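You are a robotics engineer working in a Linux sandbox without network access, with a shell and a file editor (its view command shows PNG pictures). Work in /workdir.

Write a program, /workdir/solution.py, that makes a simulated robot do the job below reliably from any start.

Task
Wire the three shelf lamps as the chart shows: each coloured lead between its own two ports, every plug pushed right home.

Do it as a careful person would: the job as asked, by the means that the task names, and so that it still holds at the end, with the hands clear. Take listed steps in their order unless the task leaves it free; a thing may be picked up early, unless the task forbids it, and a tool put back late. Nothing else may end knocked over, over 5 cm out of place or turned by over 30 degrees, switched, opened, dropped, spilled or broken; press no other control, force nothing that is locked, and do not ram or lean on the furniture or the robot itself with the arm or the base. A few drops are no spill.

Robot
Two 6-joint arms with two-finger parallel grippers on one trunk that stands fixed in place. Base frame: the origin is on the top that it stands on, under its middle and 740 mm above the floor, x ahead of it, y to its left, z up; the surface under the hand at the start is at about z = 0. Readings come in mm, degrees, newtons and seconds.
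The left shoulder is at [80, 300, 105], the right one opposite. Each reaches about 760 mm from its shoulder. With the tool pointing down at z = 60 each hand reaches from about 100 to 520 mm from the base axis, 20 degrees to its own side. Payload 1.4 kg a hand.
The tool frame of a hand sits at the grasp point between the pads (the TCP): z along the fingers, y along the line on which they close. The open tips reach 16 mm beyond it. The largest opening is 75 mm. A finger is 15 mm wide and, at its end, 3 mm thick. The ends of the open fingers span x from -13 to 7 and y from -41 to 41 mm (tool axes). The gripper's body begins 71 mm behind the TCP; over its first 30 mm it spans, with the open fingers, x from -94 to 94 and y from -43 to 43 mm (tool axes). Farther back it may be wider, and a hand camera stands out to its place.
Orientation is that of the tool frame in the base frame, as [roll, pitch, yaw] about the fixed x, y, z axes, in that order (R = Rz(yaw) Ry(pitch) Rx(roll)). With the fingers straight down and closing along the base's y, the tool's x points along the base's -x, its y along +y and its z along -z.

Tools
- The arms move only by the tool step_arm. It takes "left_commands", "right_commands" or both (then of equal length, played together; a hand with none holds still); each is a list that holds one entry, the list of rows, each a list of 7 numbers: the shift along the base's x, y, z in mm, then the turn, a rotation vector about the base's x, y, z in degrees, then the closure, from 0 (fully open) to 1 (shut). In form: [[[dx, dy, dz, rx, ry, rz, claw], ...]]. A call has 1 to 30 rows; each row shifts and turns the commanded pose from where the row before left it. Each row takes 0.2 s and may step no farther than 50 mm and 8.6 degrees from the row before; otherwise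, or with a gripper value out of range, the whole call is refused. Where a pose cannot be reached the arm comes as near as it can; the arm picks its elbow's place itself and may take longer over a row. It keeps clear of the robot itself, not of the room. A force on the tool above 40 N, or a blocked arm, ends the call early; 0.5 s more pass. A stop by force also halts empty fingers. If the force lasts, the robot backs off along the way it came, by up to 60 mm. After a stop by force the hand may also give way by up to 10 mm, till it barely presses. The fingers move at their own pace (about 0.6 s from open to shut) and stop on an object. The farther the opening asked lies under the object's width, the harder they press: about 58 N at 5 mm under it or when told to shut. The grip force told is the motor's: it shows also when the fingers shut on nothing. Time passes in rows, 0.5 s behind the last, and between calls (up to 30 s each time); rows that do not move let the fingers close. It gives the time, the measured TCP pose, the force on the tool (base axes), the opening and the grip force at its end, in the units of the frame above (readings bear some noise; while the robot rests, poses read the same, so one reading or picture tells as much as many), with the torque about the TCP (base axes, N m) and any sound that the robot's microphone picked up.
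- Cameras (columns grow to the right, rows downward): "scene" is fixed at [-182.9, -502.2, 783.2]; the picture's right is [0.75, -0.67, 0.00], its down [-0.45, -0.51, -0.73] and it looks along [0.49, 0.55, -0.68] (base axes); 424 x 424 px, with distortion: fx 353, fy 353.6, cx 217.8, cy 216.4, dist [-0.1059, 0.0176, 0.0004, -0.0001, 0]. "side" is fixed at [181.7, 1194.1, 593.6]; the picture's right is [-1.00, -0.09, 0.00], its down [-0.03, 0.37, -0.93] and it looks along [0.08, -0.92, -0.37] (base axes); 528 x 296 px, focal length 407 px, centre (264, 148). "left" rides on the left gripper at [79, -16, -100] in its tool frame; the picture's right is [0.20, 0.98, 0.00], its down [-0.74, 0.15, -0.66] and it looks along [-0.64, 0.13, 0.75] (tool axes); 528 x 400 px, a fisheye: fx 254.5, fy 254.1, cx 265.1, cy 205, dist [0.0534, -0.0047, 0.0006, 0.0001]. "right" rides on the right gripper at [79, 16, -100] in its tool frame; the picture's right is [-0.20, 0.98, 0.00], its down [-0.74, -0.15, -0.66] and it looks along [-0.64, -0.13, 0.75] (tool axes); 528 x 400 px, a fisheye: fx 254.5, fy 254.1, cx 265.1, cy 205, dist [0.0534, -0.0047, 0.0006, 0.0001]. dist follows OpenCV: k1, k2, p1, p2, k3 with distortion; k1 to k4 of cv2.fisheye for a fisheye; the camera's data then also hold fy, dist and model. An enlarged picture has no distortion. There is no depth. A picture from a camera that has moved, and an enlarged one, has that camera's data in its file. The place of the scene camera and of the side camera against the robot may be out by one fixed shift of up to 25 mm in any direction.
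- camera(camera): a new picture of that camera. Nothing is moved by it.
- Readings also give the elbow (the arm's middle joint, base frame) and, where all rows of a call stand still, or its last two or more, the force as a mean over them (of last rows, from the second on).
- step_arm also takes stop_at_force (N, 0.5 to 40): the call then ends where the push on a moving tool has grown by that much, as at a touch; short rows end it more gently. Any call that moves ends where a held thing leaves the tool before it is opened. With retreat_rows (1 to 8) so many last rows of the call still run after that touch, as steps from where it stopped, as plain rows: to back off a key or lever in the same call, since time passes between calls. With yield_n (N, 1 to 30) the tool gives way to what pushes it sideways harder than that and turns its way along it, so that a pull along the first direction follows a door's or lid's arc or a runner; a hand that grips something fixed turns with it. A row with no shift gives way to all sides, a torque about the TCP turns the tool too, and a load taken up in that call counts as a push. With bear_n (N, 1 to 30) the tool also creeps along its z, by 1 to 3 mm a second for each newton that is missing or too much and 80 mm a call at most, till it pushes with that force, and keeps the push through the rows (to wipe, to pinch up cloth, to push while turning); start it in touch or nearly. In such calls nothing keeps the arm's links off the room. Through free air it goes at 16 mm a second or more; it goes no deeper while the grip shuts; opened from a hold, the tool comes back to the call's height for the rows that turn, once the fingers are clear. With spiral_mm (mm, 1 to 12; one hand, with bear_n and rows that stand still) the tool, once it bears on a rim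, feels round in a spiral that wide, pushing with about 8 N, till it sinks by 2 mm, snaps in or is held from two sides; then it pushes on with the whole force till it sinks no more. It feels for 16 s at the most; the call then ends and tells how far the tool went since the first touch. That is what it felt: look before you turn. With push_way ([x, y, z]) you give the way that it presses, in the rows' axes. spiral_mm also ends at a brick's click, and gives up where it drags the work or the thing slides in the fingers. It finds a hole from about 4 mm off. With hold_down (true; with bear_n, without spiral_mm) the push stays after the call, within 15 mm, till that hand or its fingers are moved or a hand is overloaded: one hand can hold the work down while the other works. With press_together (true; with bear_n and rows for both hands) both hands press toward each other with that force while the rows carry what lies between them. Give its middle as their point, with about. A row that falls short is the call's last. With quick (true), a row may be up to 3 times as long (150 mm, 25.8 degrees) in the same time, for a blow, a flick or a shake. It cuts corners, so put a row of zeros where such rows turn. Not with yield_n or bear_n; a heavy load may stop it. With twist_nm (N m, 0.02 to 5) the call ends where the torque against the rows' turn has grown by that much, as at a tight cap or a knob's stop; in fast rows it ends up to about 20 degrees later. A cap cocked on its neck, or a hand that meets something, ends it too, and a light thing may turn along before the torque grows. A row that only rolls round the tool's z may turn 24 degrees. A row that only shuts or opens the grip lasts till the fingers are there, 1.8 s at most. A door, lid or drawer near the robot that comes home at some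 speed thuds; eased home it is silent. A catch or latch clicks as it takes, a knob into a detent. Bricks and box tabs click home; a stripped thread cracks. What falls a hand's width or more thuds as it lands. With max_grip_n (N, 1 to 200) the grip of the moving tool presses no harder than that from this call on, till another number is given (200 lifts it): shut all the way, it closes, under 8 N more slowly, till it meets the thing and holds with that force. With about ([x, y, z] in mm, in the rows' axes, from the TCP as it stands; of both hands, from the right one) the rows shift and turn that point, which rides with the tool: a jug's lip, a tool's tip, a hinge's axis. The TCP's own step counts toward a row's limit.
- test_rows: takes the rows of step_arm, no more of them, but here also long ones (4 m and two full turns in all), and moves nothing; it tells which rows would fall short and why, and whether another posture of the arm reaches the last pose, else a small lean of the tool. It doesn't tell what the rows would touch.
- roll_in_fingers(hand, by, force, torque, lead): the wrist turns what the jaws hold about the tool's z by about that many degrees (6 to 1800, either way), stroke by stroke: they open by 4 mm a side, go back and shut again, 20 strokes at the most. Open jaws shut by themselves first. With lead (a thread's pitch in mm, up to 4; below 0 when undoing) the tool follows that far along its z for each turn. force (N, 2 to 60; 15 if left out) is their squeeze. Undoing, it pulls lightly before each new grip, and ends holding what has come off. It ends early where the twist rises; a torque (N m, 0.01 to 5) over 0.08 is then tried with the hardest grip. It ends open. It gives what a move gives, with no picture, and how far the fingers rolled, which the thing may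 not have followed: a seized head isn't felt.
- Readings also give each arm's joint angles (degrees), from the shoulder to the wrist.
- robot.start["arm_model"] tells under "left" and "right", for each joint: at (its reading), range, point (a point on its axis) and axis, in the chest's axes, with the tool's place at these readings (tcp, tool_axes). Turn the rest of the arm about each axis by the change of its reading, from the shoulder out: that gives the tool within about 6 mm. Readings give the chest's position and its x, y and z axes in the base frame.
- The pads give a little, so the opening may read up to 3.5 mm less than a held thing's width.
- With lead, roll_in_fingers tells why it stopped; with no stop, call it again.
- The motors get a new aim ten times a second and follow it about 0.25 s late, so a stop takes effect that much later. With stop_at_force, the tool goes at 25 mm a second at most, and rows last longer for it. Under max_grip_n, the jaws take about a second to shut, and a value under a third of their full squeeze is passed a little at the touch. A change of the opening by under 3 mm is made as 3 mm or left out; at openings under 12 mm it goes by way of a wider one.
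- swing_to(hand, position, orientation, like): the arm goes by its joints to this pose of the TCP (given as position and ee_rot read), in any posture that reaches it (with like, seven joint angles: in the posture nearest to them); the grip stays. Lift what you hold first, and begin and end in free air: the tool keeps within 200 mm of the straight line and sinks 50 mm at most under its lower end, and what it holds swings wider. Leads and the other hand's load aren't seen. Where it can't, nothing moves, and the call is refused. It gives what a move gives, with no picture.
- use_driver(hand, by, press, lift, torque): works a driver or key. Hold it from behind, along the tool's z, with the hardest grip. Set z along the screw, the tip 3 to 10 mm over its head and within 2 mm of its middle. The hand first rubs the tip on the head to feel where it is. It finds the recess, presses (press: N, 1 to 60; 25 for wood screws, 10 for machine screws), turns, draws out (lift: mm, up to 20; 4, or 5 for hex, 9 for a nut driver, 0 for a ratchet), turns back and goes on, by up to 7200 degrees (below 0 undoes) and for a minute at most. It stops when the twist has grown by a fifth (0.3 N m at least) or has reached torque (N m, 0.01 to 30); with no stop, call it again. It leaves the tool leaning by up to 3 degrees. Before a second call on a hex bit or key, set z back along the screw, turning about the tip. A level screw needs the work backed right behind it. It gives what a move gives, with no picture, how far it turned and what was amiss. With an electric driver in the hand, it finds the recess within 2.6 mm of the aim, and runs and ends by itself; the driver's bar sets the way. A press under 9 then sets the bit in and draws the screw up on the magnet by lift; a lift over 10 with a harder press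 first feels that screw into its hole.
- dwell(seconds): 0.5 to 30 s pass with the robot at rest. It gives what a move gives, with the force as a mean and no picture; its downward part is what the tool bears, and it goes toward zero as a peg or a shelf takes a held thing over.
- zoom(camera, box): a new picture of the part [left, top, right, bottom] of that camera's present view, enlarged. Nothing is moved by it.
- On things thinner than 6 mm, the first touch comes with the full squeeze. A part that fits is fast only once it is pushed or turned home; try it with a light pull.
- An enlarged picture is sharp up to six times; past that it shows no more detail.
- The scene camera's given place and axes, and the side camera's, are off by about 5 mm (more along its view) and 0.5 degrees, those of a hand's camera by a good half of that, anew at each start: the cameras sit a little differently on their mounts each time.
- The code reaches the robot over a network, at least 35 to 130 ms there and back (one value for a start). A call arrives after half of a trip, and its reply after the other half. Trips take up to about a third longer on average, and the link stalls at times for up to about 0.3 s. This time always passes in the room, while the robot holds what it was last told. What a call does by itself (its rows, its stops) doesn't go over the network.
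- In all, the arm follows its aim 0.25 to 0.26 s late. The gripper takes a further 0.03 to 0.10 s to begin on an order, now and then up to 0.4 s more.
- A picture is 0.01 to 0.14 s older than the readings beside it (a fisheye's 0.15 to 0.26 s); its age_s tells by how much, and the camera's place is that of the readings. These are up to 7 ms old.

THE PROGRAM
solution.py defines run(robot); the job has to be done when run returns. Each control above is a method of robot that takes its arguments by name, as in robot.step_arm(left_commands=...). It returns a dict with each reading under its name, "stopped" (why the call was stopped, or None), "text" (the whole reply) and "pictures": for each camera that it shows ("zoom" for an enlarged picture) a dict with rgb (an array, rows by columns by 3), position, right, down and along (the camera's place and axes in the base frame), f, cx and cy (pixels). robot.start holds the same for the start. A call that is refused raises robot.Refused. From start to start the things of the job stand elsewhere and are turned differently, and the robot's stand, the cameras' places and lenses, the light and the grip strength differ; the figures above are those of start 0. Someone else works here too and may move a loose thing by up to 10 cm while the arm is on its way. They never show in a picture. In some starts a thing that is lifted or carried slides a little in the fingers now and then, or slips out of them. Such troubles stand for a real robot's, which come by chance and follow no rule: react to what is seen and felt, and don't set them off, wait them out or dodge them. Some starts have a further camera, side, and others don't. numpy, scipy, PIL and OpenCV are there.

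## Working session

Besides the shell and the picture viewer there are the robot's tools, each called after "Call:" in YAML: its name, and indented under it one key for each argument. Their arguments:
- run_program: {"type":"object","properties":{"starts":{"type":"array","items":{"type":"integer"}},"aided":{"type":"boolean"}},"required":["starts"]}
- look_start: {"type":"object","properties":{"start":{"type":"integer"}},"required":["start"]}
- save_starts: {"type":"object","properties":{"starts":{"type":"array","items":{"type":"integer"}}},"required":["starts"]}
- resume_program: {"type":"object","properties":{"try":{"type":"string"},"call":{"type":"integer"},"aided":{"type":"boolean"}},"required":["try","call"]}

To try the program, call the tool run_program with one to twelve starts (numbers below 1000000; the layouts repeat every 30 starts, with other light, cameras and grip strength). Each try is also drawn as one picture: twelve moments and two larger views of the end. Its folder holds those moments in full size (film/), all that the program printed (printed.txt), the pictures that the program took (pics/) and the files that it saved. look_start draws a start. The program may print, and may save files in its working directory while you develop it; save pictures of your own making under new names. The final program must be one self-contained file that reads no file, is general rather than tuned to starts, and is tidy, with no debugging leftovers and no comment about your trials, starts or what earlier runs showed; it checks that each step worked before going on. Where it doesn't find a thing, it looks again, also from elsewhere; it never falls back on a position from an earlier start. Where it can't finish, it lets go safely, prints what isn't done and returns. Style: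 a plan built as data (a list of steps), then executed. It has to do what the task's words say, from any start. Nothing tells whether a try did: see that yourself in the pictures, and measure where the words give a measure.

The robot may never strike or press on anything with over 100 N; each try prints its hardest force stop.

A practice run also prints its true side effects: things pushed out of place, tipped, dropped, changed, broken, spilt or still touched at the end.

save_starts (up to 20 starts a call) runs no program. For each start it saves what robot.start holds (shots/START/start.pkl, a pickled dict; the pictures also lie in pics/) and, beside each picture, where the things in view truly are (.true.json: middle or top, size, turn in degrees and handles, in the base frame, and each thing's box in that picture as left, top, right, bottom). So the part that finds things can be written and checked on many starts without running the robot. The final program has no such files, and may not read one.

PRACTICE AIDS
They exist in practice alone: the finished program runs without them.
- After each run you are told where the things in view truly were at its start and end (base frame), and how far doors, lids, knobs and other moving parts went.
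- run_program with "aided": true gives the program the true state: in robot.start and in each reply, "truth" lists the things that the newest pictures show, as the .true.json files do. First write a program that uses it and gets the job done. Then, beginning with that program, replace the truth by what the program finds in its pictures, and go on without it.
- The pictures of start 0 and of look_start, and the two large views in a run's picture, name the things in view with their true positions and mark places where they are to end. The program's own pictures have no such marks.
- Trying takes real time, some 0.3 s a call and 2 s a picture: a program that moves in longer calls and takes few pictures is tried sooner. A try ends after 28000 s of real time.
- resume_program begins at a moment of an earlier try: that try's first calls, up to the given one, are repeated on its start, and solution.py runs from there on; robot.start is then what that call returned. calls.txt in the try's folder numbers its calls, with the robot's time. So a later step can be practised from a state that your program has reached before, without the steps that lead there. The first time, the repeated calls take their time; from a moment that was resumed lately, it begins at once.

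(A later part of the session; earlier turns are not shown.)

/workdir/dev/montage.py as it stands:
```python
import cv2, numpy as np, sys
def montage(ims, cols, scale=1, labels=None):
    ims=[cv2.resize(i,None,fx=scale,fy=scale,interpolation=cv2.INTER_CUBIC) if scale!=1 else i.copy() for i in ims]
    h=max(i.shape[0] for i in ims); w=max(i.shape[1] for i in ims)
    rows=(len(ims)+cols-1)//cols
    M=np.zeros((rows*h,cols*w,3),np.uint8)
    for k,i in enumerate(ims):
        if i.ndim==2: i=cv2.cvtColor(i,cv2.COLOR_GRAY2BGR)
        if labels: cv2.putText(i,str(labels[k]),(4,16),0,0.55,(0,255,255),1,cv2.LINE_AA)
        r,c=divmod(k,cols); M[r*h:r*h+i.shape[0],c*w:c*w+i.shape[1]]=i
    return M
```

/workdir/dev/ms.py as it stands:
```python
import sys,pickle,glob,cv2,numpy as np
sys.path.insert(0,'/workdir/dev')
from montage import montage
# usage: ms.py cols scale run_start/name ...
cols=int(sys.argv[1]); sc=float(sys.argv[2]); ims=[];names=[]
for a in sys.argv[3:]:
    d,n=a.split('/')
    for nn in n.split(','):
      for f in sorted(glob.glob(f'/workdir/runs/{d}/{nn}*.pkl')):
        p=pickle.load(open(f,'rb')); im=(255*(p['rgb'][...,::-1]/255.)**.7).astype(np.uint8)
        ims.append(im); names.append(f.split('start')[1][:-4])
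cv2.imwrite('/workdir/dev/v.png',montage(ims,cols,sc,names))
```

View /workdir/dev/v.png

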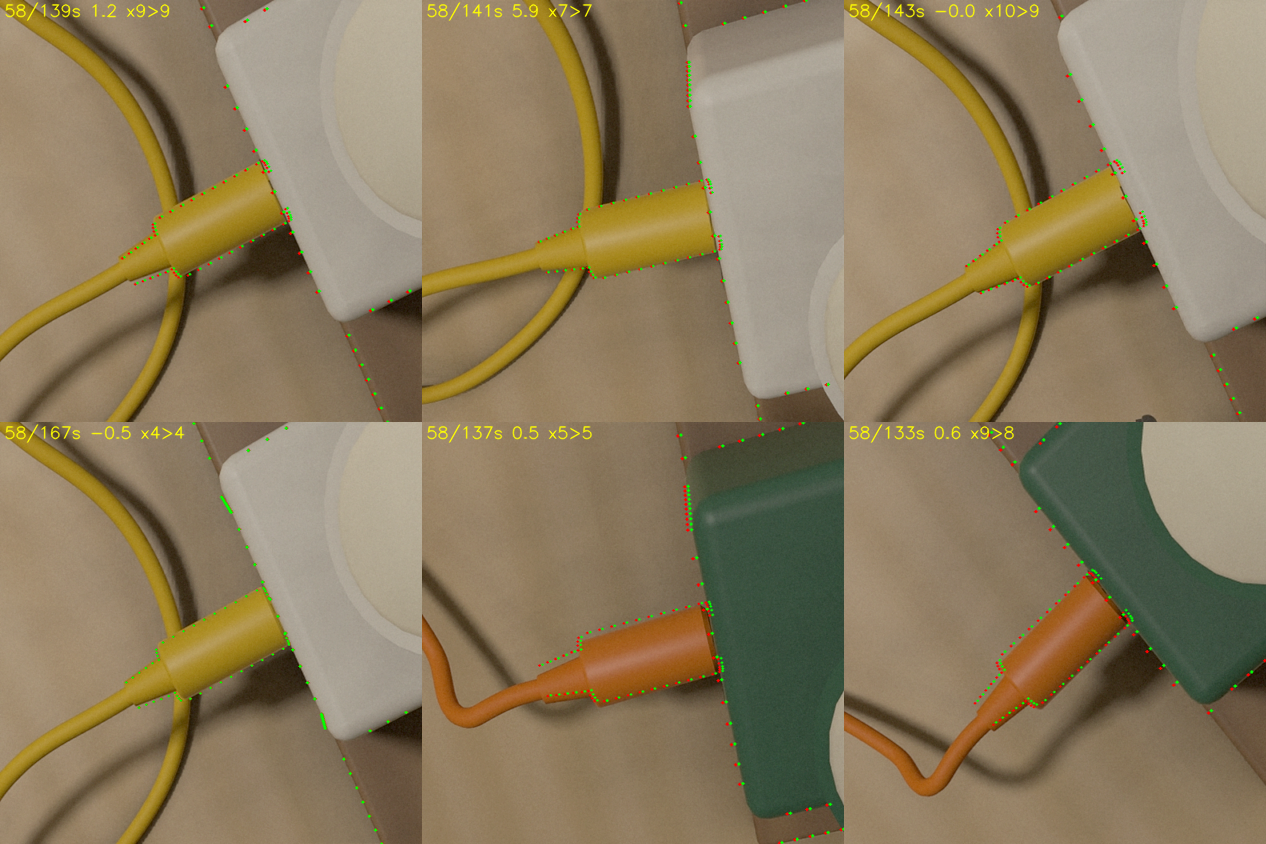

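Call:
run_program:
  starts: [1203,2404,3615,4816,6017,7218,8421,9625,10800,12001,13202,14406]
  aided: true

```text
start 1203: the program ran to its end; ended at 1322 s after 659 calls; force stops 0; side effects: none; picture: runs/030_start1203/film.png
truly, at the start (base frame, mm): red lead middle [182.0, 2.0, 3.0]; red barrel plug middle [244.0, 108.0, 7.0], turned -52.0 degrees; red barrel plug middle [299.0, 37.0, 7.0], turned -52.0 degrees; blue lead middle [194.0, 309.0, 3.0]; blue barrel plug middle [284.0, 392.0, 7.0], turned -69.0 degrees; blue barrel plug middle [316.0, 308.0, 7.0], turned -69.0 degrees; yellow lead middle [215.0, -366.0, 3.0]; yellow barrel plug middle [309.0, -287.0, 7.0], turned -72.0 degrees; yellow barrel plug middle [337.0, -373.0, 7.0], turned -72.0 degrees; black lead middle [238.0, -217.0, 3.0]; black barrel plug middle [333.0, -140.0, 7.0], turned -72.0 degrees; black barrel plug middle [360.0, -226.0, 7.0], turned -72.0 degrees; orange lead middle [267.0, -31.0, 6.0]; orange barrel plug middle [374.0, 30.0, 7.0], turned -85.0 degrees; orange barrel plug middle [382.0, -59.0, 7.0], turned -85.0 degrees; wiring chart middle [638.0, 67.0, 178.0], turned -86.0 degrees
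truly, at the end (base frame, mm): red lead middle [314.0, 316.0, 17.0]; red barrel plug middle [427.0, 360.0, 34.0], turned -90.0 degrees; red barrel plug middle [427.0, 267.0, 34.0], turned -90.0 degrees; blue lead middle [321.0, 126.0, 15.0]; blue barrel plug middle [427.0, 223.0, 34.0], turned -90.0 degrees; blue barrel plug middle [427.0, 25.0, 34.0], turned -90.0 degrees; yellow lead middle [320.0, -108.0, 17.0]; yellow barrel plug middle [427.0, -15.0, 34.0], turned -89.0 degrees; yellow barrel plug middle [427.0, -200.0, 34.0], turned -90.0 degrees; black lead middle [387.0, -9.0, 22.0]; black barrel plug middle [427.0, -55.0, 34.0], turned -90.0 degrees; black barrel plug middle [427.0, 125.0, 34.0], turned -90.0 degrees; orange lead middle [324.0, -198.0, 17.0]; orange barrel plug middle [427.0, -95.0, 34.0], turned -90.0 degrees; orange barrel plug middle [426.0, -314.0, 34.0], turned -93.0 degrees; wiring chart middle [638.0, 67.0, 178.0], turned -86.0 degrees
Could not put a black plug into brass lamp: the black plug could not be taken.
Could not put a black plug into brass lamp: the black plug could not be taken.
All ten plugs are in their ports and right home.

start 2404: the program ran to its end; ended at 637 s after 370 calls; force stops 0; side effects: none; picture: runs/030_start2404/film.png
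truly, at the start (base frame, mm): red lead middle [188.0, 192.0, 4.0]; red barrel plug middle [311.0, 194.0, 7.0], turned -111.0 degrees; red barrel plug middle [278.0, 110.0, 7.0], turned -111.0 degrees; blue lead middle [233.0, 412.0, 3.0]; blue barrel plug middle [356.0, 410.0, 7.0], turned -113.0 degrees; blue barrel plug middle [321.0, 327.0, 7.0], turned -113.0 degrees; yellow lead middle [227.0, -285.0, 3.0]; yellow barrel plug middle [345.0, -255.0, 7.0], turned -97.0 degrees; yellow barrel plug middle [334.0, -344.0, 7.0], turned -97.0 degrees; black lead middle [240.0, -150.0, 3.0]; black barrel plug middle [339.0, -78.0, 7.0], turned -75.0 degrees; black barrel plug middle [362.0, -165.0, 7.0], turned -75.0 degrees; orange lead middle [267.0, 88.0, 3.0]; orange barrel plug middle [390.0, 87.0, 7.0], turned -112.0 degrees; orange barrel plug middle [356.0, 4.0, 7.0], turned -112.0 degrees; wiring chart middle [637.0, -66.0, 178.0], turned -91.0 degrees
truly, at the end (base frame, mm): red lead middle [315.0, 311.0, 17.0]; red barrel plug middle [427.0, 360.0, 34.0], turned -90.0 degrees; red barrel plug middle [427.0, 267.0, 34.0], turned -90.0 degrees; blue lead middle [321.0, 123.0, 17.0]; blue barrel plug middle [427.0, 223.0, 34.0], turned -90.0 degrees; blue barrel plug middle [427.0, 25.0, 34.0], turned -90.0 degrees; yellow lead middle [320.0, -109.0, 16.0]; yellow barrel plug middle [427.0, -15.0, 34.0], turned -90.0 degrees; yellow barrel plug middle [427.0, -200.0, 34.0], turned -90.0 degrees; black lead middle [319.0, 35.0, 16.0]; black barrel plug middle [427.0, 125.0, 34.0], turned -90.0 degrees; black barrel plug middle [427.0, -55.0, 34.0], turned -90.0 degrees; orange lead middle [324.0, -205.0, 17.0]; orange barrel plug middle [427.0, -95.0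, 34.0], turned -90.0 degrees; orange barrel plug middle [427.0, -315.0, 34.0], turned -90.0 degrees; wiring chart middle [637.0, -66.0, 178.0], turned -91.0 degrees
All ten plugs are in their ports and right home.

start 3615: the program ran to its end; ended at 709 s after 392 calls; force stops 0; side effects: none; picture: runs/030_start3615/film.png
truly, at the start (base frame, mm): red lead middle [245.0, 94.0, 4.0]; red barrel plug middle [336.0, 174.0, 6.0], turned -69.0 degrees; red barrel plug middle [369.0, 91.0, 6.0], turned -73.0 degrees; blue lead middle [269.0, 349.0, 3.0]; blue barrel plug middle [390.0, 368.0, 7.0], turned -102.0 degrees; blue barrel plug middle [370.0, 280.0, 7.0], turned -102.0 degrees; yellow lead middle [261.0, -316.0, 3.0]; yellow barrel plug middle [381.0, -290.0, 7.0], turned -100.0 degrees; yellow barrel plug middle [366.0, -379.0, 7.0], turned -100.0 degrees; black lead middle [212.0, -125.0, 3.0]; black barrel plug middle [334.0, -112.0, 7.0], turned -106.0 degrees; black barrel plug middle [310.0, -199.0, 7.0], turned -106.0 degrees; orange lead middle [239.0, 5.0, 4.0]; orange barrel plug middle [359.0, 25.0, 6.0], turned -100.0 degrees; orange barrel plug middle [341.0, -62.0, 7.0], turned -102.0 degrees; wiring chart middle [642.0, 59.0, 178.0], turned -91.0 degrees
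truly, at the end (base frame, mm): red lead middle [318.0, 247.0, 16.0]; red barrel plug middle [427.0, 310.0, 34.0], turned -90.0 degrees; red barrel plug middle [427.0, 217.0, 34.0], turned -90.0 degrees; blue lead middle [321.0, 73.0, 17.0]; blue barrel plug middle [427.0, 173.0, 34.0], turned -91.0 degrees; blue barrel plug middle [427.0, -25.0, 34.0], turned -90.0 degrees; yellow lead middle [320.0, -157.0, 16.0]; yellow barrel plug middle [427.0, -65.0, 34.0], turned -90.0 degrees; yellow barrel plug middle [427.0, -250.0, 34.0], turned -90.0 degrees; black lead middle [319.0, -17.0, 15.0]; black barrel plug middle [427.0, 75.0, 34.0], turned -90.0 degrees; black barrel plug middle [427.0, -105.0, 34.0], turned -90.0 degrees; orange lead middle [325.0, -247.0, 18.0]; orange barrel plug middle [427.0, -145.0, 34.0], turned -90.0 degrees; orange barrel plug middle [427.0, -365.0, 34.0], turned -89.0 degrees; wiring chart middle [642.0, 59.0, 178.0], turned -91.0 degrees
All ten plugs are in their ports and right home.

start 4816: the program ran to its end; ended at 843 s after 463 calls; force stops 0; side effects: none; picture: runs/030_start4816/film.png
truly, at the start (base frame, mm): red lead middle [228.0, 133.0, 3.0]; red barrel plug middle [339.0, 185.0, 7.0], turned -87.0 degrees; red barrel plug middle [344.0, 95.0, 7.0], turned -87.0 degrees; blue lead middle [205.0, 275.0, 3.0]; blue barrel plug middle [310.0, 338.0, 7.0], turned -81.0 degrees; blue barrel plug middle [325.0, 249.0, 7.0], turned -81.0 degrees; yellow lead middle [239.0, -155.0, 3.0]; yellow barrel plug middle [361.0, -148.0, 7.0], turned -108.0 degrees; yellow barrel plug middle [333.0, -234.0, 7.0], turned -108.0 degrees; black lead middle [174.0, -97.0, 4.0]; black barrel plug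 middle [286.0, -49.0, 7.0], turned -88.0 degrees; black barrel plug middle [289.0, -138.0, 6.0], turned -88.0 degrees; orange lead middle [245.0, 12.0, 3.0]; orange barrel plug middle [359.0, 45.0, 7.0], turned -91.0 degrees; orange barrel plug middle [357.0, -44.0, 7.0], turned -91.0 degrees; wiring chart middle [641.0, -94.0, 178.0], turned -89.0 degrees
truly, at the end (base frame, mm): red lead middle [315.0, 311.0, 16.0]; red barrel plug middle [427.0, 360.0, 34.0], turned -90.0 degrees; red barrel plug middle [427.0, 267.0, 34.0], turned -90.0 degrees; blue lead middle [321.0, 126.0, 15.0]; blue barrel plug middle [427.0, 223.0, 33.0], turned -90.0 degrees; blue barrel plug middle [427.0, 25.0, 34.0], turned -91.0 degrees; yellow lead middle [323.0, -125.0, 19.0]; yellow barrel plug middle [427.0, -15.0, 34.0], turned -90.0 degrees; yellow barrel plug middle [427.0, -200.0, 34.0], turned -90.0 degrees; black lead middle [319.0, 36.0, 17.0]; black barrel plug middle [427.0, 125.0, 34.0], turned -90.0 degrees; black barrel plug middle [427.0, -55.0, 34.0], turned -90.0 degrees; orange lead middle [340.0, -171.0, 22.0]; orange barrel plug middle [427.0, -95.0, 34.0], turned -91.0 degrees; orange barrel plug middle [427.0, -314.0, 34.0], turned -92.0 degrees; wiring chart middle [641.0, -94.0, 178.0], turned -89.0 degrees
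Could not put a yellow plug into splitter 1: another cable lies over the yellow plug.
All ten plugs are in their ports and right home.

start 6017: the program ran to its end; ended at 665 s after 371 calls; force stops 0; side effects: none; picture: runs/030_start6017/film.png
truly, at the start (base frame, mm): red lead middle [229.0, 281.0, 3.0]; red barrel plug middle [342.0, 238.0, 7.0], turned -133.0 degrees; red barrel plug middle [280.0, 166.0, 7.0], turned -134.0 degrees; blue lead middle [205.0, 318.0, 4.0]; blue barrel plug middle [310.0, 385.0, 7.0], turned -72.0 degrees; blue barrel plug middle [323.0, 299.0, 7.0], turned -84.0 degrees; yellow lead middle [242.0, -314.0, 3.0]; yellow barrel plug middle [342.0, -244.0, 7.0], turned -76.0 degrees; yellow barrel plug middle [363.0, -331.0, 7.0], turned -76.0 degrees; black lead middle [264.0, -65.0, 3.0]; black barrel plug middle [387.0, -59.0, 7.0], turned -109.0 degrees; black barrel plug middle [358.0, -145.0, 7.0], turned -109.0 degrees; orange lead middle [278.0, 77.0, 3.0]; orange barrel plug middle [393.0, 117.0, 7.0], turned -92.0 degrees; orange barrel plug middle [390.0, 28.0, 7.0], turned -92.0 degrees; wiring chart middle [641.0, 75.0, 178.0], turned -88.0 degrees
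truly, at the end (base frame, mm): red lead middle [335.0, 315.0, 19.0]; red barrel plug middle [427.0, 410.0, 34.0], turned -89.0 degrees; red barrel plug middle [427.0, 317.0, 33.0], turned -90.0 degrees; blue lead middle [352.0, 223.0, 22.0]; blue barrel plug middle [426.0, 274.0, 34.0], turned -93.0 degrees; blue barrel plug middle [427.0, 75.0, 34.0], turned -92.0 degrees; yellow lead middle [320.0, -56.0, 17.0]; yellow barrel plug middle [427.0, 35.0, 34.0], turned -90.0 degrees; yellow barrel plug middle [427.0, -150.0, 34.0], turned -90.0 degrees; black lead middle [321.0, 76.0, 16.0]; black barrel plug middle [427.0, 175.0, 34.0], turned -90.0 degrees; black barrel plug middle [427.0, -5.0, 34.0], turned -90.0 degrees; orange lead middle [346.0, -119.0, 20.0]; orange barrel plug middle [427.0, -45.0, 34.0], turned -90.0 degrees; orange barrel plug middle [427.0, -265.0, 34.0], turned -91.0 degrees; wiring chart middle [641.0, 75.0, 178.0], turned -88.0 degrees
All ten plugs are in their ports and right home.

start 7218: the program ran to its end; ended at 1080 s after 589 calls; force stops 1, the hardest at 79 N; side effects: none; picture: runs/030_start7218/film.png
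truly, at the start (base frame, mm): red lead middle [194.0, 99.0, 3.0]; red barrel plug middle [319.0, 120.0, 7.0], turned -102.0 degrees; red barrel plug middle [291.0, 26.0, 7.0], turned -103.0 degrees; blue lead middle [199.0, 386.0, 3.0]; blue barrel plug middle [321.0, 390.0, 7.0], turned -109.0 degrees; blue barrel plug middle [291.0, 305.0, 7.0], turned -109.0 degrees; yellow lead middle [231.0, -231.0, 3.0]; yellow barrel plug middle [317.0, -142.0, 7.0], turned -69.0 degrees; yellow barrel plug middle [352.0, -226.0, 7.0], turned -66.0 degrees; black lead middle [186.0, -134.0, 4.0]; black barrel plug middle [302.0, -92.0, 7.0], turned -92.0 degrees; black barrel plug middle [298.0, -196.0, 6.0], turned -97.0 degrees; orange lead middle [279.0, 90.0, 3.0]; orange barrel plug middle [391.0, 140.0, 7.0], turned -87.0 degrees; orange barrel plug middle [395.0, 51.0, 7.0], turned -88.0 degrees; wiring chart middle [632.0, -71.0, 178.0], turned -90.0 degrees
truly, at the end (base frame, mm): red lead middle [324.0, 312.0, 25.0]; red barrel plug middle [427.0, 267.0, 34.0], turned 90.0 degrees; red barrel plug middle [426.0, 360.0, 25.0], turned -81.0 degrees; blue lead middle [321.0, 128.0, 16.0]; blue barrel plug middle [426.0, 223.0, 33.0], turned -90.0 degrees; blue barrel plug middle [427.0, 25.0, 34.0], turned -90.0 degrees; yellow lead middle [324.0, -124.0, 17.0]; yellow barrel plug middle [427.0, -15.0, 34.0], turned -90.0 degrees; yellow barrel plug middle [427.0, -200.0, 34.0], turned -90.0 degrees; black lead middle [322.0, 25.0, 15.0]; black barrel plug middle [427.0, 125.0, 34.0], turned -90.0 degrees; black barrel plug middle [427.0, -55.0, 34.0], turned -90.0 degrees; orange lead middle [342.0, -171.0, 23.0]; orange barrel plug middle [427.0, -95.0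, 34.0], turned -91.0 degrees; orange barrel plug middle [427.0, -314.0, 34.0], turned -92.0 degrees; wiring chart middle [632.0, -71.0, 178.0], turned -90.0 degrees
Could not put a red plug into dimmer in: the left arm was stopped (stopped in row 11 (left hand): the force on the tool passed its limit at 79 N (the readings are from after the stop); the commanded pose is now the measured one).
Could not put a blue plug into splitter in: the fingers did not get down to the lead.
All ten plugs are in their ports and right home.

start 8421: the program ran to its end; ended at 1401 s after 831 calls; force stops 0; side effects: none; picture: runs/030_start8421/film.png
truly, at the start (base frame, mm): red lead middle [245.0, 189.0, 4.0]; red barrel plug middle [329.0, 270.0, 6.0], turned -67.0 degrees; red barrel plug middle [371.0, 193.0, 7.0], turned -72.0 degrees; blue lead middle [223.0, 255.0, 3.0]; blue barrel plug middle [326.0, 321.0, 7.0], turned -79.0 degrees; blue barrel plug middle [343.0, 233.0, 7.0], turned -80.0 degrees; yellow lead middle [202.0, -225.0, 3.0]; yellow barrel plug middle [314.0, -174.0, 7.0], turned -87.0 degrees; yellow barrel plug middle [318.0, -264.0, 7.0], turned -87.0 degrees; black lead middle [206.0, -54.0, 3.0]; black barrel plug middle [327.0, -32.0, 7.0], turned -101.0 degrees; black barrel plug middle [309.0, -121.0, 7.0], turned -101.0 degrees; orange lead middle [234.0, 179.0, 6.0]; orange barrel plug middle [366.0, 119.0, 6.0], turned -122.0 degrees; orange barrel plug middle [250.0, 73.0, 7.0], turned -139.0 degrees; wiring chart middle [638.0, 73.0, 178.0], turned -91.0 degrees
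truly, at the end (base frame, mm): red lead middle [352.0, 293.0, 23.0]; red barrel plug middle [426.0, 408.0, 34.0], turned -84.0 degrees; red barrel plug middle [425.0, 316.0, 34.0], turned -87.0 degrees; blue lead middle [351.0, 181.0, 20.0]; blue barrel plug middle [426.0, 77.0, 34.0], turned -95.0 degrees; blue barrel plug middle [427.0, 273.0, 34.0], turned -90.0 degrees; yellow lead middle [322.0, -47.0, 16.0]; yellow barrel plug middle [427.0, 35.0, 34.0], turned -91.0 degrees; yellow barrel plug middle [427.0, -150.0, 34.0], turned -90.0 degrees; black lead middle [319.0, 81.0, 15.0]; black barrel plug middle [426.0, 175.0, 34.0], turned -89.0 degrees; black barrel plug middle [427.0, -5.0, 34.0], turned -90.0 degrees; orange lead middle [373.0, -124.0, 39.0]; orange barrel plug middle [427.0, -45.0, 34.0], turned -90.0 degrees; orange barrel plug middle [427.0, -265.0, 34.0], turned 130.0 degrees; wiring chart middle [638.0, 73.0, 178.0], turned -91.0 degrees
Could not put a orange plug into green lamp: the fingers did not shut on the orange plug alone.
Could not put a orange plug into green lamp: the orange plug could not be taken.
Could not put a orange plug into green lamp: the orange plug could not be taken.
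Could not put a orange plug into green lamp: the fingers did not shut on the orange plug alone.
Not done: power out, dimmer in, dimmer out, brass lamp, splitter in, splitter 1, splitter 2, splitter 3, white lamp, green lamp.

start 9625: the program ran to its end; ended at 843 s after 443 calls; force stops 0; side effects: none; picture: runs/030_start9625/film.png
truly, at the start (base frame, mm): red lead middle [218.0, 63.0, 3.0]; red barrel plug middle [335.0, 100.0, 7.0], turned -94.0 degrees; red barrel plug middle [329.0, 10.0, 7.0], turned -94.0 degrees; blue lead middle [199.0, 268.0, 3.0]; blue barrel plug middle [321.0, 258.0, 7.0], turned -116.0 degrees; blue barrel plug middle [281.0, 177.0, 7.0], turned -116.0 degrees; yellow lead middle [217.0, -311.0, 3.0]; yellow barrel plug middle [314.0, -237.0, 7.0], turned -74.0 degrees; yellow barrel plug middle [338.0, -323.0, 7.0], turned -74.0 degrees; black lead middle [266.0, -165.0, 3.0]; black barrel plug middle [380.0, -120.0, 7.0], turned -90.0 degrees; black barrel plug middle [380.0, -210.0, 7.0], turned -90.0 degrees; orange lead middle [241.0, 19.0, 4.0]; orange barrel plug middle [358.0, 55.0, 7.0], turned -94.0 degrees; orange barrel plug middle [352.0, -35.0, 7.0], turned -94.0 degrees; wiring chart middle [640.0, 8.0, 178.0], turned -92.0 degrees
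truly, at the end (base frame, mm): red lead middle [314.0, 314.0, 17.0]; red barrel plug middle [427.0, 360.0, 34.0], turned -90.0 degrees; red barrel plug middle [427.0, 267.0, 34.0], turned -90.0 degrees; blue lead middle [321.0, 124.0, 16.0]; blue barrel plug middle [427.0, 223.0, 34.0], turned -90.0 degrees; blue barrel plug middle [427.0, 25.0, 34.0], turned -90.0 degrees; yellow lead middle [326.0, -130.0, 18.0]; yellow barrel plug middle [427.0, -15.0, 34.0], turned -90.0 degrees; yellow barrel plug middle [427.0, -200.0, 34.0], turned -90.0 degrees; black lead middle [320.0, 29.0, 16.0]; black barrel plug middle [427.0, 125.0, 34.0], turned -90.0 degrees; black barrel plug middle [427.0, -55.0, 34.0], turned -89.0 degrees; orange lead middle [328.0, -189.0, 16.0]; orange barrel plug middle [427.0, -95.0, 34.0], turned -90.0 degrees; orange barrel plug middle [426.0, -315.0, 34.0], turned -91.0 degrees
Could not put a black plug into splitter 2: the right arm was stopped (stopped in row 3 (right hand): the arm was blocked (hand on something outside); the commanded pose is now the measured one).
All ten plugs are in their ports and right home.

start 10800: the program ran to its end; ended at 772 s after 409 calls; force stops 0; side effects: none; picture: runs/030_start10800/film.png
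truly, at the start (base frame, mm): red lead middle [256.0, 151.0, 3.0]; red barrel plug middle [349.0, 230.0, 7.0], turned -71.0 degrees; red barrel plug middle [378.0, 145.0, 7.0], turned -71.0 degrees; blue lead middle [191.0, 348.0, 3.0]; blue barrel plug middle [313.0, 355.0, 7.0], turned -109.0 degrees; blue barrel plug middle [284.0, 269.0, 7.0], turned -109.0 degrees; yellow lead middle [240.0, -303.0, 3.0]; yellow barrel plug middle [362.0, -291.0, 7.0], turned -106.0 degrees; yellow barrel plug middle [337.0, -378.0, 7.0], turned -106.0 degrees; black lead middle [187.0, 9.0, 4.0]; black barrel plug middle [309.0, -5.0, 7.0], turned -116.0 degrees; black barrel plug middle [267.0, -83.0, 7.0], turned -118.0 degrees; orange lead middle [273.0, -13.0, 3.0]; orange barrel plug middle [389.0, 28.0, 7.0], turned -93.0 degrees; orange barrel plug middle [385.0, -62.0, 7.0], turned -93.0 degrees; wiring chart middle [633.0, -34.0, 178.0], turned -92.0 degrees
truly, at the end (base frame, mm): red lead middle [326.0, 280.0, 16.0]; red barrel plug middle [427.0, 360.0, 34.0], turned -90.0 degrees; red barrel plug middle [427.0, 267.0, 34.0], turned -90.0 degrees; blue lead middle [323.0, 135.0, 21.0]; blue barrel plug middle [427.0, 223.0, 34.0], turned -91.0 degrees; blue barrel plug middle [427.0, 25.0, 34.0], turned -90.0 degrees; yellow lead middle [320.0, -107.0, 16.0]; yellow barrel plug middle [427.0, -15.0, 34.0], turned -90.0 degrees; yellow barrel plug middle [427.0, -200.0, 34.0], turned -91.0 degrees; black lead middle [324.0, 24.0, 23.0]; black barrel plug middle [427.0, -55.0, 34.0], turned 90.0 degrees; black barrel plug middle [427.0, 125.0, 34.0], turned -89.0 degrees; orange lead middle [325.0, -203.0, 15.0]; orange barrel plug middle [427.0, -95.0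, 34.0], turned -90.0 degrees; orange barrel plug middle [427.0, -315.0, 34.0], turned -90.0 degrees
All ten plugs are in their ports and right home.

start 12001: the program ran to its end; ended at 889 s after 469 calls; force stops 0; side effects: none; picture: runs/030_start12001/film.png
truly, at the start (base frame, mm): red lead middle [243.0, 54.0, 3.0]; red barrel plug middle [342.0, 126.0, 7.0], turned -75.0 degrees; red barrel plug middle [364.0, 39.0, 7.0], turned -75.0 degrees; blue lead middle [159.0, 139.0, 3.0]; blue barrel plug middle [234.0, 236.0, 7.0], turned -59.0 degrees; blue barrel plug middle [280.0, 159.0, 7.0], turned -59.0 degrees; yellow lead middle [270.0, -404.0, 3.0]; yellow barrel plug middle [382.0, -354.0, 7.0], turned -88.0 degrees; yellow barrel plug middle [386.0, -444.0, 7.0], turned -88.0 degrees; black lead middle [234.0, -129.0, 4.0]; black barrel plug middle [351.0, -92.0, 6.0], turned -94.0 degrees; black barrel plug middle [345.0, -182.0, 6.0], turned -94.0 degrees; orange lead middle [222.0, -61.0, 3.0]; orange barrel plug middle [344.0, -45.0, 7.0], turned -104.0 degrees; orange barrel plug middle [322.0, -132.0, 7.0], turned -104.0 degrees; wiring chart middle [643.0, -82.0, 178.0], turned -86.0 degrees
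truly, at the end (base frame, mm): red lead middle [314.0, 215.0, 16.0]; red barrel plug middle [427.0, 260.0, 34.0], turned -90.0 degrees; red barrel plug middle [427.0, 167.0, 34.0], turned -90.0 degrees; blue lead middle [321.0, 23.0, 17.0]; blue barrel plug middle [427.0, 123.0, 34.0], turned -90.0 degrees; blue barrel plug middle [427.0, -75.0, 34.0], turned -90.0 degrees; yellow lead middle [320.0, -207.0, 17.0]; yellow barrel plug middle [427.0, -115.0, 34.0], turned -90.0 degrees; yellow barrel plug middle [427.0, -300.0, 34.0], turned -91.0 degrees; black lead middle [356.0, -104.0, 25.0]; black barrel plug middle [427.0, 25.0, 34.0], turned 91.0 degrees; black barrel plug middle [427.0, -155.0, 33.0], turned 88.0 degrees; orange lead middle [336.0, -277.0, 18.0]; orange barrel plug middle [427.0, -195.0, 34.0], turned -91.0 degrees; orange barrel plug middle [427.0, -414.0, 34.0], turned -92.0 degrees; wiring chart middle [643.0, -82.0, 178.0], turned -86.0 degrees
Could not put a yellow plug into white lamp: the fingers did not get down to the lead.
Could not put a yellow plug into white lamp: the fingers did not get down to the lead.
All ten plugs are in their ports and right home.

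start 13202: the program ran to its end; ended at 823 s after 429 calls; force stops 0; side effects: none; picture: runs/030_start13202/film.png
truly, at the start (base frame, mm): red lead middle [181.0, 136.0, 4.0]; red barrel plug middle [274.0, 205.0, 7.0], turned -78.0 degrees; red barrel plug middle [308.0, 128.0, 6.0], turned -77.0 degrees; blue lead middle [225.0, 477.0, 3.0]; blue barrel plug middle [339.0, 523.0, 7.0], turned -89.0 degrees; blue barrel plug middle [340.0, 433.0, 7.0], turned -89.0 degrees; yellow lead middle [121.0, -99.0, 3.0]; yellow barrel plug middle [238.0, -63.0, 7.0], turned -94.0 degrees; yellow barrel plug middle [231.0, -152.0, 7.0], turned -94.0 degrees; black lead middle [249.0, -40.0, 3.0]; black barrel plug middle [371.0, -46.0, 7.0], turned -114.0 degrees; black barrel plug middle [334.0, -128.0, 7.0], turned -114.0 degrees; orange lead middle [230.0, 131.0, 3.0]; orange barrel plug middle [348.0, 153.0, 7.0], turned -99.0 degrees; orange barrel plug middle [335.0, 64.0, 7.0], turned -99.0 degrees; wiring chart middle [649.0, 116.0, 178.0], turned -91.0 degrees
truly, at the end (base frame, mm): red lead middle [315.0, 404.0, 16.0]; red barrel plug middle [427.0, 460.0, 34.0], turned -90.0 degrees; red barrel plug middle [427.0, 367.0, 34.0], turned -90.0 degrees; blue lead middle [321.0, 224.0, 16.0]; blue barrel plug middle [427.0, 323.0, 34.0], turned -90.0 degrees; blue barrel plug middle [427.0, 125.0, 34.0], turned -90.0 degrees; yellow lead middle [320.0, -6.0, 17.0]; yellow barrel plug middle [427.0, 85.0, 34.0], turned -89.0 degrees; yellow barrel plug middle [427.0, -100.0, 34.0], turned -91.0 degrees; black lead middle [333.0, 104.0, 13.0]; black barrel plug middle [427.0, 225.0, 34.0], turned -89.0 degrees; black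 barrel plug middle [427.0, 45.0, 34.0], turned -90.0 degrees; orange lead middle [326.0, -96.0, 15.0]; orange barrel plug middle [427.0, 5.0, 34.0], turned -90.0 degrees; orange barrel plug middle [427.0, -214.0, 34.0], turned -92.0 degrees; wiring chart middle [649.0, 116.0, 178.0], turned -91.0 degrees
All ten plugs are in their ports and right home.

start 14406: the program ran to its end; ended at 694 s after 373 calls; force stops 0; side effects: none; picture: runs/030_start14406/film.png
truly, at the start (base frame, mm): red lead middle [216.0, 214.0, 4.0]; red barrel plug middle [308.0, 295.0, 7.0], turned -70.0 degrees; red barrel plug middle [339.0, 211.0, 6.0], turned -71.0 degrees; blue lead middle [254.0, 394.0, 3.0]; blue barrel plug middle [345.0, 476.0, 7.0], turned -70.0 degrees; blue barrel plug middle [376.0, 391.0, 7.0], turned -70.0 degrees; yellow lead middle [162.0, -44.0, 3.0]; yellow barrel plug middle [283.0, -25.0, 7.0], turned -103.0 degrees; yellow barrel plug middle [263.0, -113.0, 7.0], turned -103.0 degrees; black lead middle [243.0, -68.0, 5.0]; black barrel plug middle [352.0, -24.0, 7.0], turned -87.0 degrees; black barrel plug middle [357.0, -113.0, 7.0], turned -87.0 degrees; orange lead middle [273.0, 162.0, 3.0]; orange barrel plug middle [396.0, 166.0, 7.0], turned -109.0 degrees; orange barrel plug middle [364.0, 82.0, 7.0], turned -109.0 degrees; wiring chart middle [647.0, 167.0, 178.0], turned -92.0 degrees
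truly, at the end (base frame, mm): red lead middle [315.0, 409.0, 17.0]; red barrel plug middle [427.0, 460.0, 34.0], turned -90.0 degrees; red barrel plug middle [427.0, 367.0, 34.0], turned -90.0 degrees; blue lead middle [321.0, 226.0, 17.0]; blue barrel plug middle [426.0, 323.0, 35.0], turned -90.0 degrees; blue barrel plug middle [427.0, 125.0, 33.0], turned -90.0 degrees; yellow lead middle [343.0, -30.0, 23.0]; yellow barrel plug middle [427.0, -100.0, 34.0], turned -91.0 degrees; yellow barrel plug middle [427.0, 85.0, 34.0], turned -90.0 degrees; black lead middle [321.0, 130.0, 15.0]; black barrel plug middle [427.0, 225.0, 34.0], turned -90.0 degrees; black barrel plug middle [427.0, 45.0, 34.0], turned -90.0 degrees; orange lead middle [326.0, -100.0, 19.0]; orange barrel plug middle [427.0, 5.0, 34.0], turned -90.0 degrees; orange barrel plug middle [427.0, -215.0, 34.0], turned -91.0 degrees; wiring chart middle [647.0, 167.0, 178.0], turned -92.0 degrees
All ten plugs are in their ports and right home.
```

```bash
cd /workdir; grep -v ' fix \[.*\] 0\.[6-9]' runs/030_start7218/log.txt | grep -Ev 'test|errors|board|mount' | sed 's/  */ /g; s/\[ /[/g' | cut -c1-210 | awk '/== put a red plug into/{f=1} f{print; n++} n>110{exit}'; grep 'check' runs/030_start7218/log.txt | grep -v == | cut -c1-120
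```

```text
 163 c85 == put a red plug into power out
 169 c88 pic 028w
 169 c88 seen red[-91.4 -162.1]-66/0.89 bla[-126.9 -122. ]-10/0.89 red[-96.5 -124.8]-28/0.75
 169 c89 pic 029t
 169 c89 top [-143.3 -1.9] -14 0.26 272 0
 177 c92 pic 030w
 177 c92 seen yel[-110.6 -164.1]23/0.97 yel[-76.1 -246. ]24/0.97 red[-91.3 -161.2]-67/0.89 red[-96.1 -124.4]-27/0.78
 177 c93 pic 031t
 177 c93 top [-95.4 -124.4] -26 0.85 1499 729
 177 c93 pinch Pinch(along=16, gap=20, tips=2.5, side=0) 1.5 1.5
 177 c93 grasp ('left', (Pinch(along=16, gap=20, tips=2.5, side=0), 35, 0, True))
 186 c96 pic 032w
 186 c97 pic 033v
 186 c97 hover [0.2 -0.1 -0. -0. 0. 0.8] 0.67
 200 c102 down [2.4 -0.3 2.2]
 200 c103 pic 034g
 200 c103 between [-0.2 -0.2 -3. -0. -3.9 -1.8] 0.46
 202 c104 shut 11.6
 202 c104 draw out [11. 22.4 -0. ]
 205 c107 pic 035h
 205 c107 hold [1.8 0.9 -4.4 0. 7.9 2.6] 0.82 0
 214 c111 pic 036w
 214 c112 pic 037h
 214 c112 hold [-1.2 0.1 1.2 -0. -3. 0.1] 0.89 0
 218 c113 line [-6.9 0.5 -4. ]
 220 c114 line [-3.1 0.8 -0.2]
 224 c115 touch [-7.8 0.4 -4.6]
 226 c116 ~ l [-31. 335.7 45.1] F [-0.3, -0.2, 0.0] ['stopped in row 6 (left hand): the arm was blocked; the commanded pose is now the measured one']
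 226 c116 pressed [-9.3 335.9 28.9] False 0 24
 227 c118 pic 038w
 227 c119 pic 039h
 227 c119 hold [0.6 -0.5 -0.1 -0. 0.1 -1.6] 0.86 0
 232 c120 line [-3.6 -2.3 -1.1]
 234 c121 line [-3.3 -0.3 -1.3]
 237 c122 line [-2.7 0.7 1. ]
 239 c123 line [-2.1 1.3 -0. ]
 242 c124 line [-2.1 0.4 1.3]
 245 c125 ~ l [-29.4 335.1 46.8] F [-14.3, -0.4, 0.4] 
 245 c125 touch [-7. 0.2 -3.3]
 247 c126 ~ l [-30.2 335.4 46.4] F [1.3, -0.2, -0.3] ['stopped in row 6 (left hand): the arm was blocked; the commanded pose is now the measured one']
 247 c126 pressed [-7.8 335.5 30.2] False 0 24
 248 c128 pic 040w
 248 c129 pic 041h
 248 c129 hold [-0.1 -0.1 -0.2 -0. 0.7 -0.3] 0.9 0
 252 c130 line [-4.4 -0.6 -1.8]
 255 c131 line [-3.5 -0.2 -0.7]
 258 c132 ~ l [-29.2 334.6 44. ] F [-14.8, 0.7, -0.4] 
 258 c132 touch [-6.6 -0.2 -6. ]
 260 c134 pic 042w
 260 c135 pic 043h
 260 c135 hold [-1.4 -0.4 0.6 -0. -0.5 -0.4] 0.86 0
 264 c136 line [-1. -0.6 -0.2]
 268 c137 ~ l [-26.1 332.8 51.1] F [-15.1, -1.0, -0.6] 
 268 c137 touch [-4.9 -2.6 1.8]
 270 c138 ~ l [-21.6 332.7 51.4] F [1.9, -0.6, -2.5] ['heard: snap', 'stopped in row 6 (left hand): the arm was blocked; the commanded pose is now the measured one']
 270 c138 pressed [-0.2 332.3 36.4] True 0 24
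 273 c140 == put a red plug into dimmer in
 278 c143 pic 044w
 278 c144 pic 045c
 278 c144 seen yel[-76.3 -245.7]24/0.98
 278 c145 pic 046t
 278 c145 top [-89. -159.3] -60 0.0 852 626
 281 c147 pic 047w
 281 c148 pic 048c
 281 c148 seen yel[-76.7 -245.9]25/0.98 yel[-111.1 -164.1]23/0.94
 285 c150 pic 049w
 285 c151 pic 050c
 285 c151 seen
 292 c154 pic 051w
 292 c155 pic 052c
 292 c155 seen bla[-127.4 -122.3]-8/0.92
 298 c158 pic 053w
 298 c159 pic 054c
 298 c159 seen yel[-77.2 -245.7]25/0.98
 303 c161 pic 055w
 303 c162 pic 056c
 303 c162 seen yel[-110.7 -164.1]21/0.90 yel[-76.9 -245. ]24/0.86 bla[-126.8 -122.4]-8/0.86 bla[-144.8 -234.2]-17/0.69
 308 c164 fix [-1.7 -0.6 -1.3 -0.4 -0. 0.1] 0.57 0
 308 c164 pic 057w
 308 c165 pic 058c
 308 c165 seen yel[-112.6 -164.4]27/0.93 bla[-128.8 -126.9]-14/0.82 bla[-144.6 -239.2]-23/0.70
 314 c168 pic 059w
 314 c168 seen blu[-137.8 277.6]-19/0.99 blu[-107.1 362.4]-20/0.96 red[-4.3 297.1]-90/0.64
 318 c170 pic 060w
 318 c171 pic 061c
 318 c171 seen blu[-107. 361.9]-19/0.99
 318 c172 pic 062t
 318 c172 top [-5. 290.7] -92 0.97 944 2737
 318 c172 pinch Pinch(along=16, gap=28.0, tips=2.5, side=0) 0.0 0.0
 318 c172 grasp None
 324 c174 pic 063w
 324 c174 seen blu[-107.1 362.1]-19/1.00
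 324 c174 drag [-59.5 343.2] 0 [-69.3 -40. 0. ]
 328 c176 pic 064w
 341 c181 down [3. -2.3 2.4]
 342 c182 shut 3.8
 345 c183 ~ l [-60.3 330.6 20.5] F [-0.7, 1.5, -6.0] ['heard: pop', 'stopped in row 11 (left hand): the force on the tool passed its limit at 79 N (the readings are from after the stop); the commanded pose is n
 345 c183 !! the left arm was stopped (stopped in row 11 (left hand): the force on the tool passed its limit at 79 N (the readings are from after the stop); the commanded pose is now the measured one)
 348 c185 plan splitter in dimmer out dimmer in brass lamp splitter 2 splitter 1 white lamp
 348 c185 == put a blue plug into splitter in
 351 c187 pic 065w
 351 c187 seen blu[-136.8 276.3]-20/0.98 blu[-106.3 361.9]-20/0.95 red[-34.2 274.8]-93/0.94
 351 c188 pic 066t
 351 c188 top [-136.7 276.2] -20 0.97 0 0
 351 c188 pinch Pinch(along=16, gap=28.0, tips=2.5, side=0) 0.0 0.0
 351 c190 grasp ('left', (Pinch(along=16, gap=28.0, tips=2.5, side=0), 35, 0, True))
 366 c198 pic 067w
 366 c199 pic 068v
 366 c199 hover [0.1 -0. 0. -0. 0. 0.5] 0.97
 379 c204 down [-7.7 -1. -0.8]
 379 c204 !! the fingers did not get down to the lead
  905 c509   check power out -0.16 [0.94, 0.76] [ -0.8   1.9 262.8] []
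  917 c513   check dimmer in 0.2 [0.98, 1.0] [  8.5  -1.1 263.4] [427.0]
  920 c516   check dimmer out 0.37 [0.98, 0.88] [ 10.1   1.6 267.2] [426.0]
  924 c519   check dimmer out 0.31 [0.98, 1.0] [  8.   -0.6 190.2] [426.0]
  927 c522   check brass lamp 0.33 [0.92, 0.88] [ 11.1  -1.9 220.5] [427.0]
  938 c526   check brass lamp -0.4 [0.94, 1.0] [ -1.3  66.9 186.2] [427.0]
  944 c529   check splitter in -0.9 [0.94, 0.97] [  0.4 121.3 154.5] [427.0]
  944 c530   check splitter 1 -0.45 [0.94, 0.97] [  0.2 161.3 154.5] [427.0]
  955 c534   check splitter 2 1.98 [0.96, 0.92] [  5.3  -1.4 227.3] [425.0]
  960 c537   check splitter 2 1.72 [0.94, 0.91] [  8.2  -0.9 228. ] [425.0]
  965 c540   check splitter 2 1.72 [0.94, 0.91] [  9.2   0.1 225.3] [425.0]
  998 c555   check splitter 3 0.24 [0.88, 1.0] [  5.8   3.  225.5] [427.0]
 1001 c558   check white lamp 0.05 [0.97, 1.0] [  9.6   0.7 260.5] [427.0]
 1005 c561   check green lamp -0.12 [0.93, 1.0] [  6.3  -1.3 223. ] [427.0]
 1010 c564   check splitter 2 -0.31 [0.88, 0.88] [  1.2   2.3 228.3] [427.0]
 1010 c565   check splitter 1 -0.37 [0.94, 1.0] [  1.1 -37.7 228.3] [427.0]
 1025 c569   check splitter in -0.11 [0.94, 0.94] [  5.2  66.  188.1] [427.0]
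 1036 c573   check brass lamp 0.34 [0.92, 0.94] [ 10.1  -5.2 218.8] [427.0]
 1048 c577   check brass lamp -0.58 [0.94, 1.0] [  2.6  65.2 185.3] [427.0]
 1058 c581   check dimmer out 0.3 [0.98, 0.88] [ 13.7  -4.3 260.7] [426.0]
 1062 c584   check dimmer in 0.12 [0.97, 1.0] [  9.5  -3.3 263.2] [427.0]
 1074 c588   check power out -1.0 [0.94, 0.55] [  3.    4.8 264.7] []
```

View /workdir/runs/030_start7218/film.png

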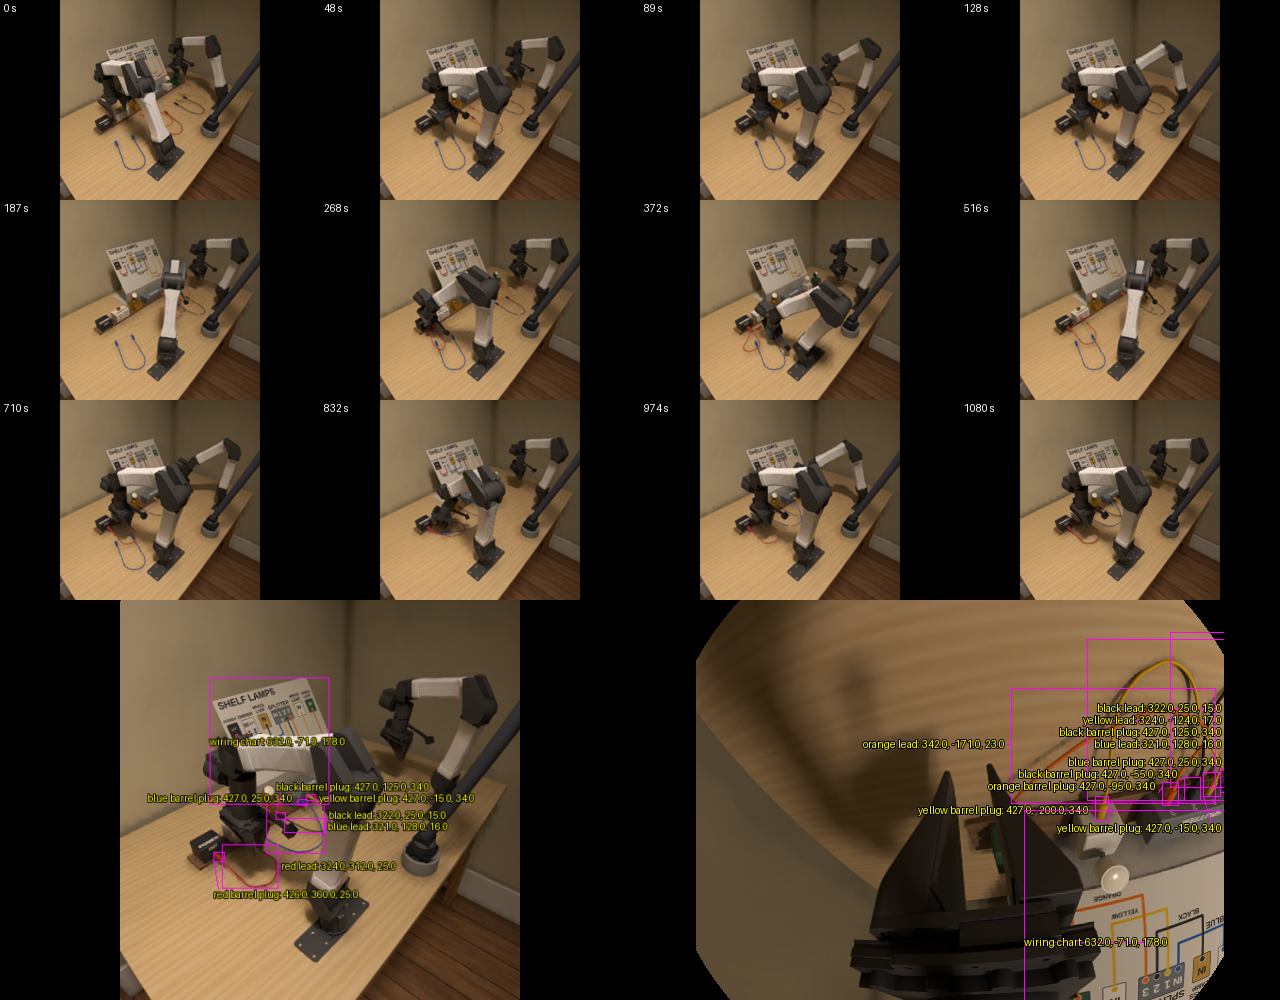

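```bash
cd /workdir/dev; grep -B1 'check power out [-0-9]' ../runs/030_start7218/log.txt | grep pic; python ms.py 3 0.9 030_start7218/030w,036w,042w,059w,060w,063w,064w,065w,067w
```

```text
  905 c509     pic 147s
 1074 c588     pic 189s
```

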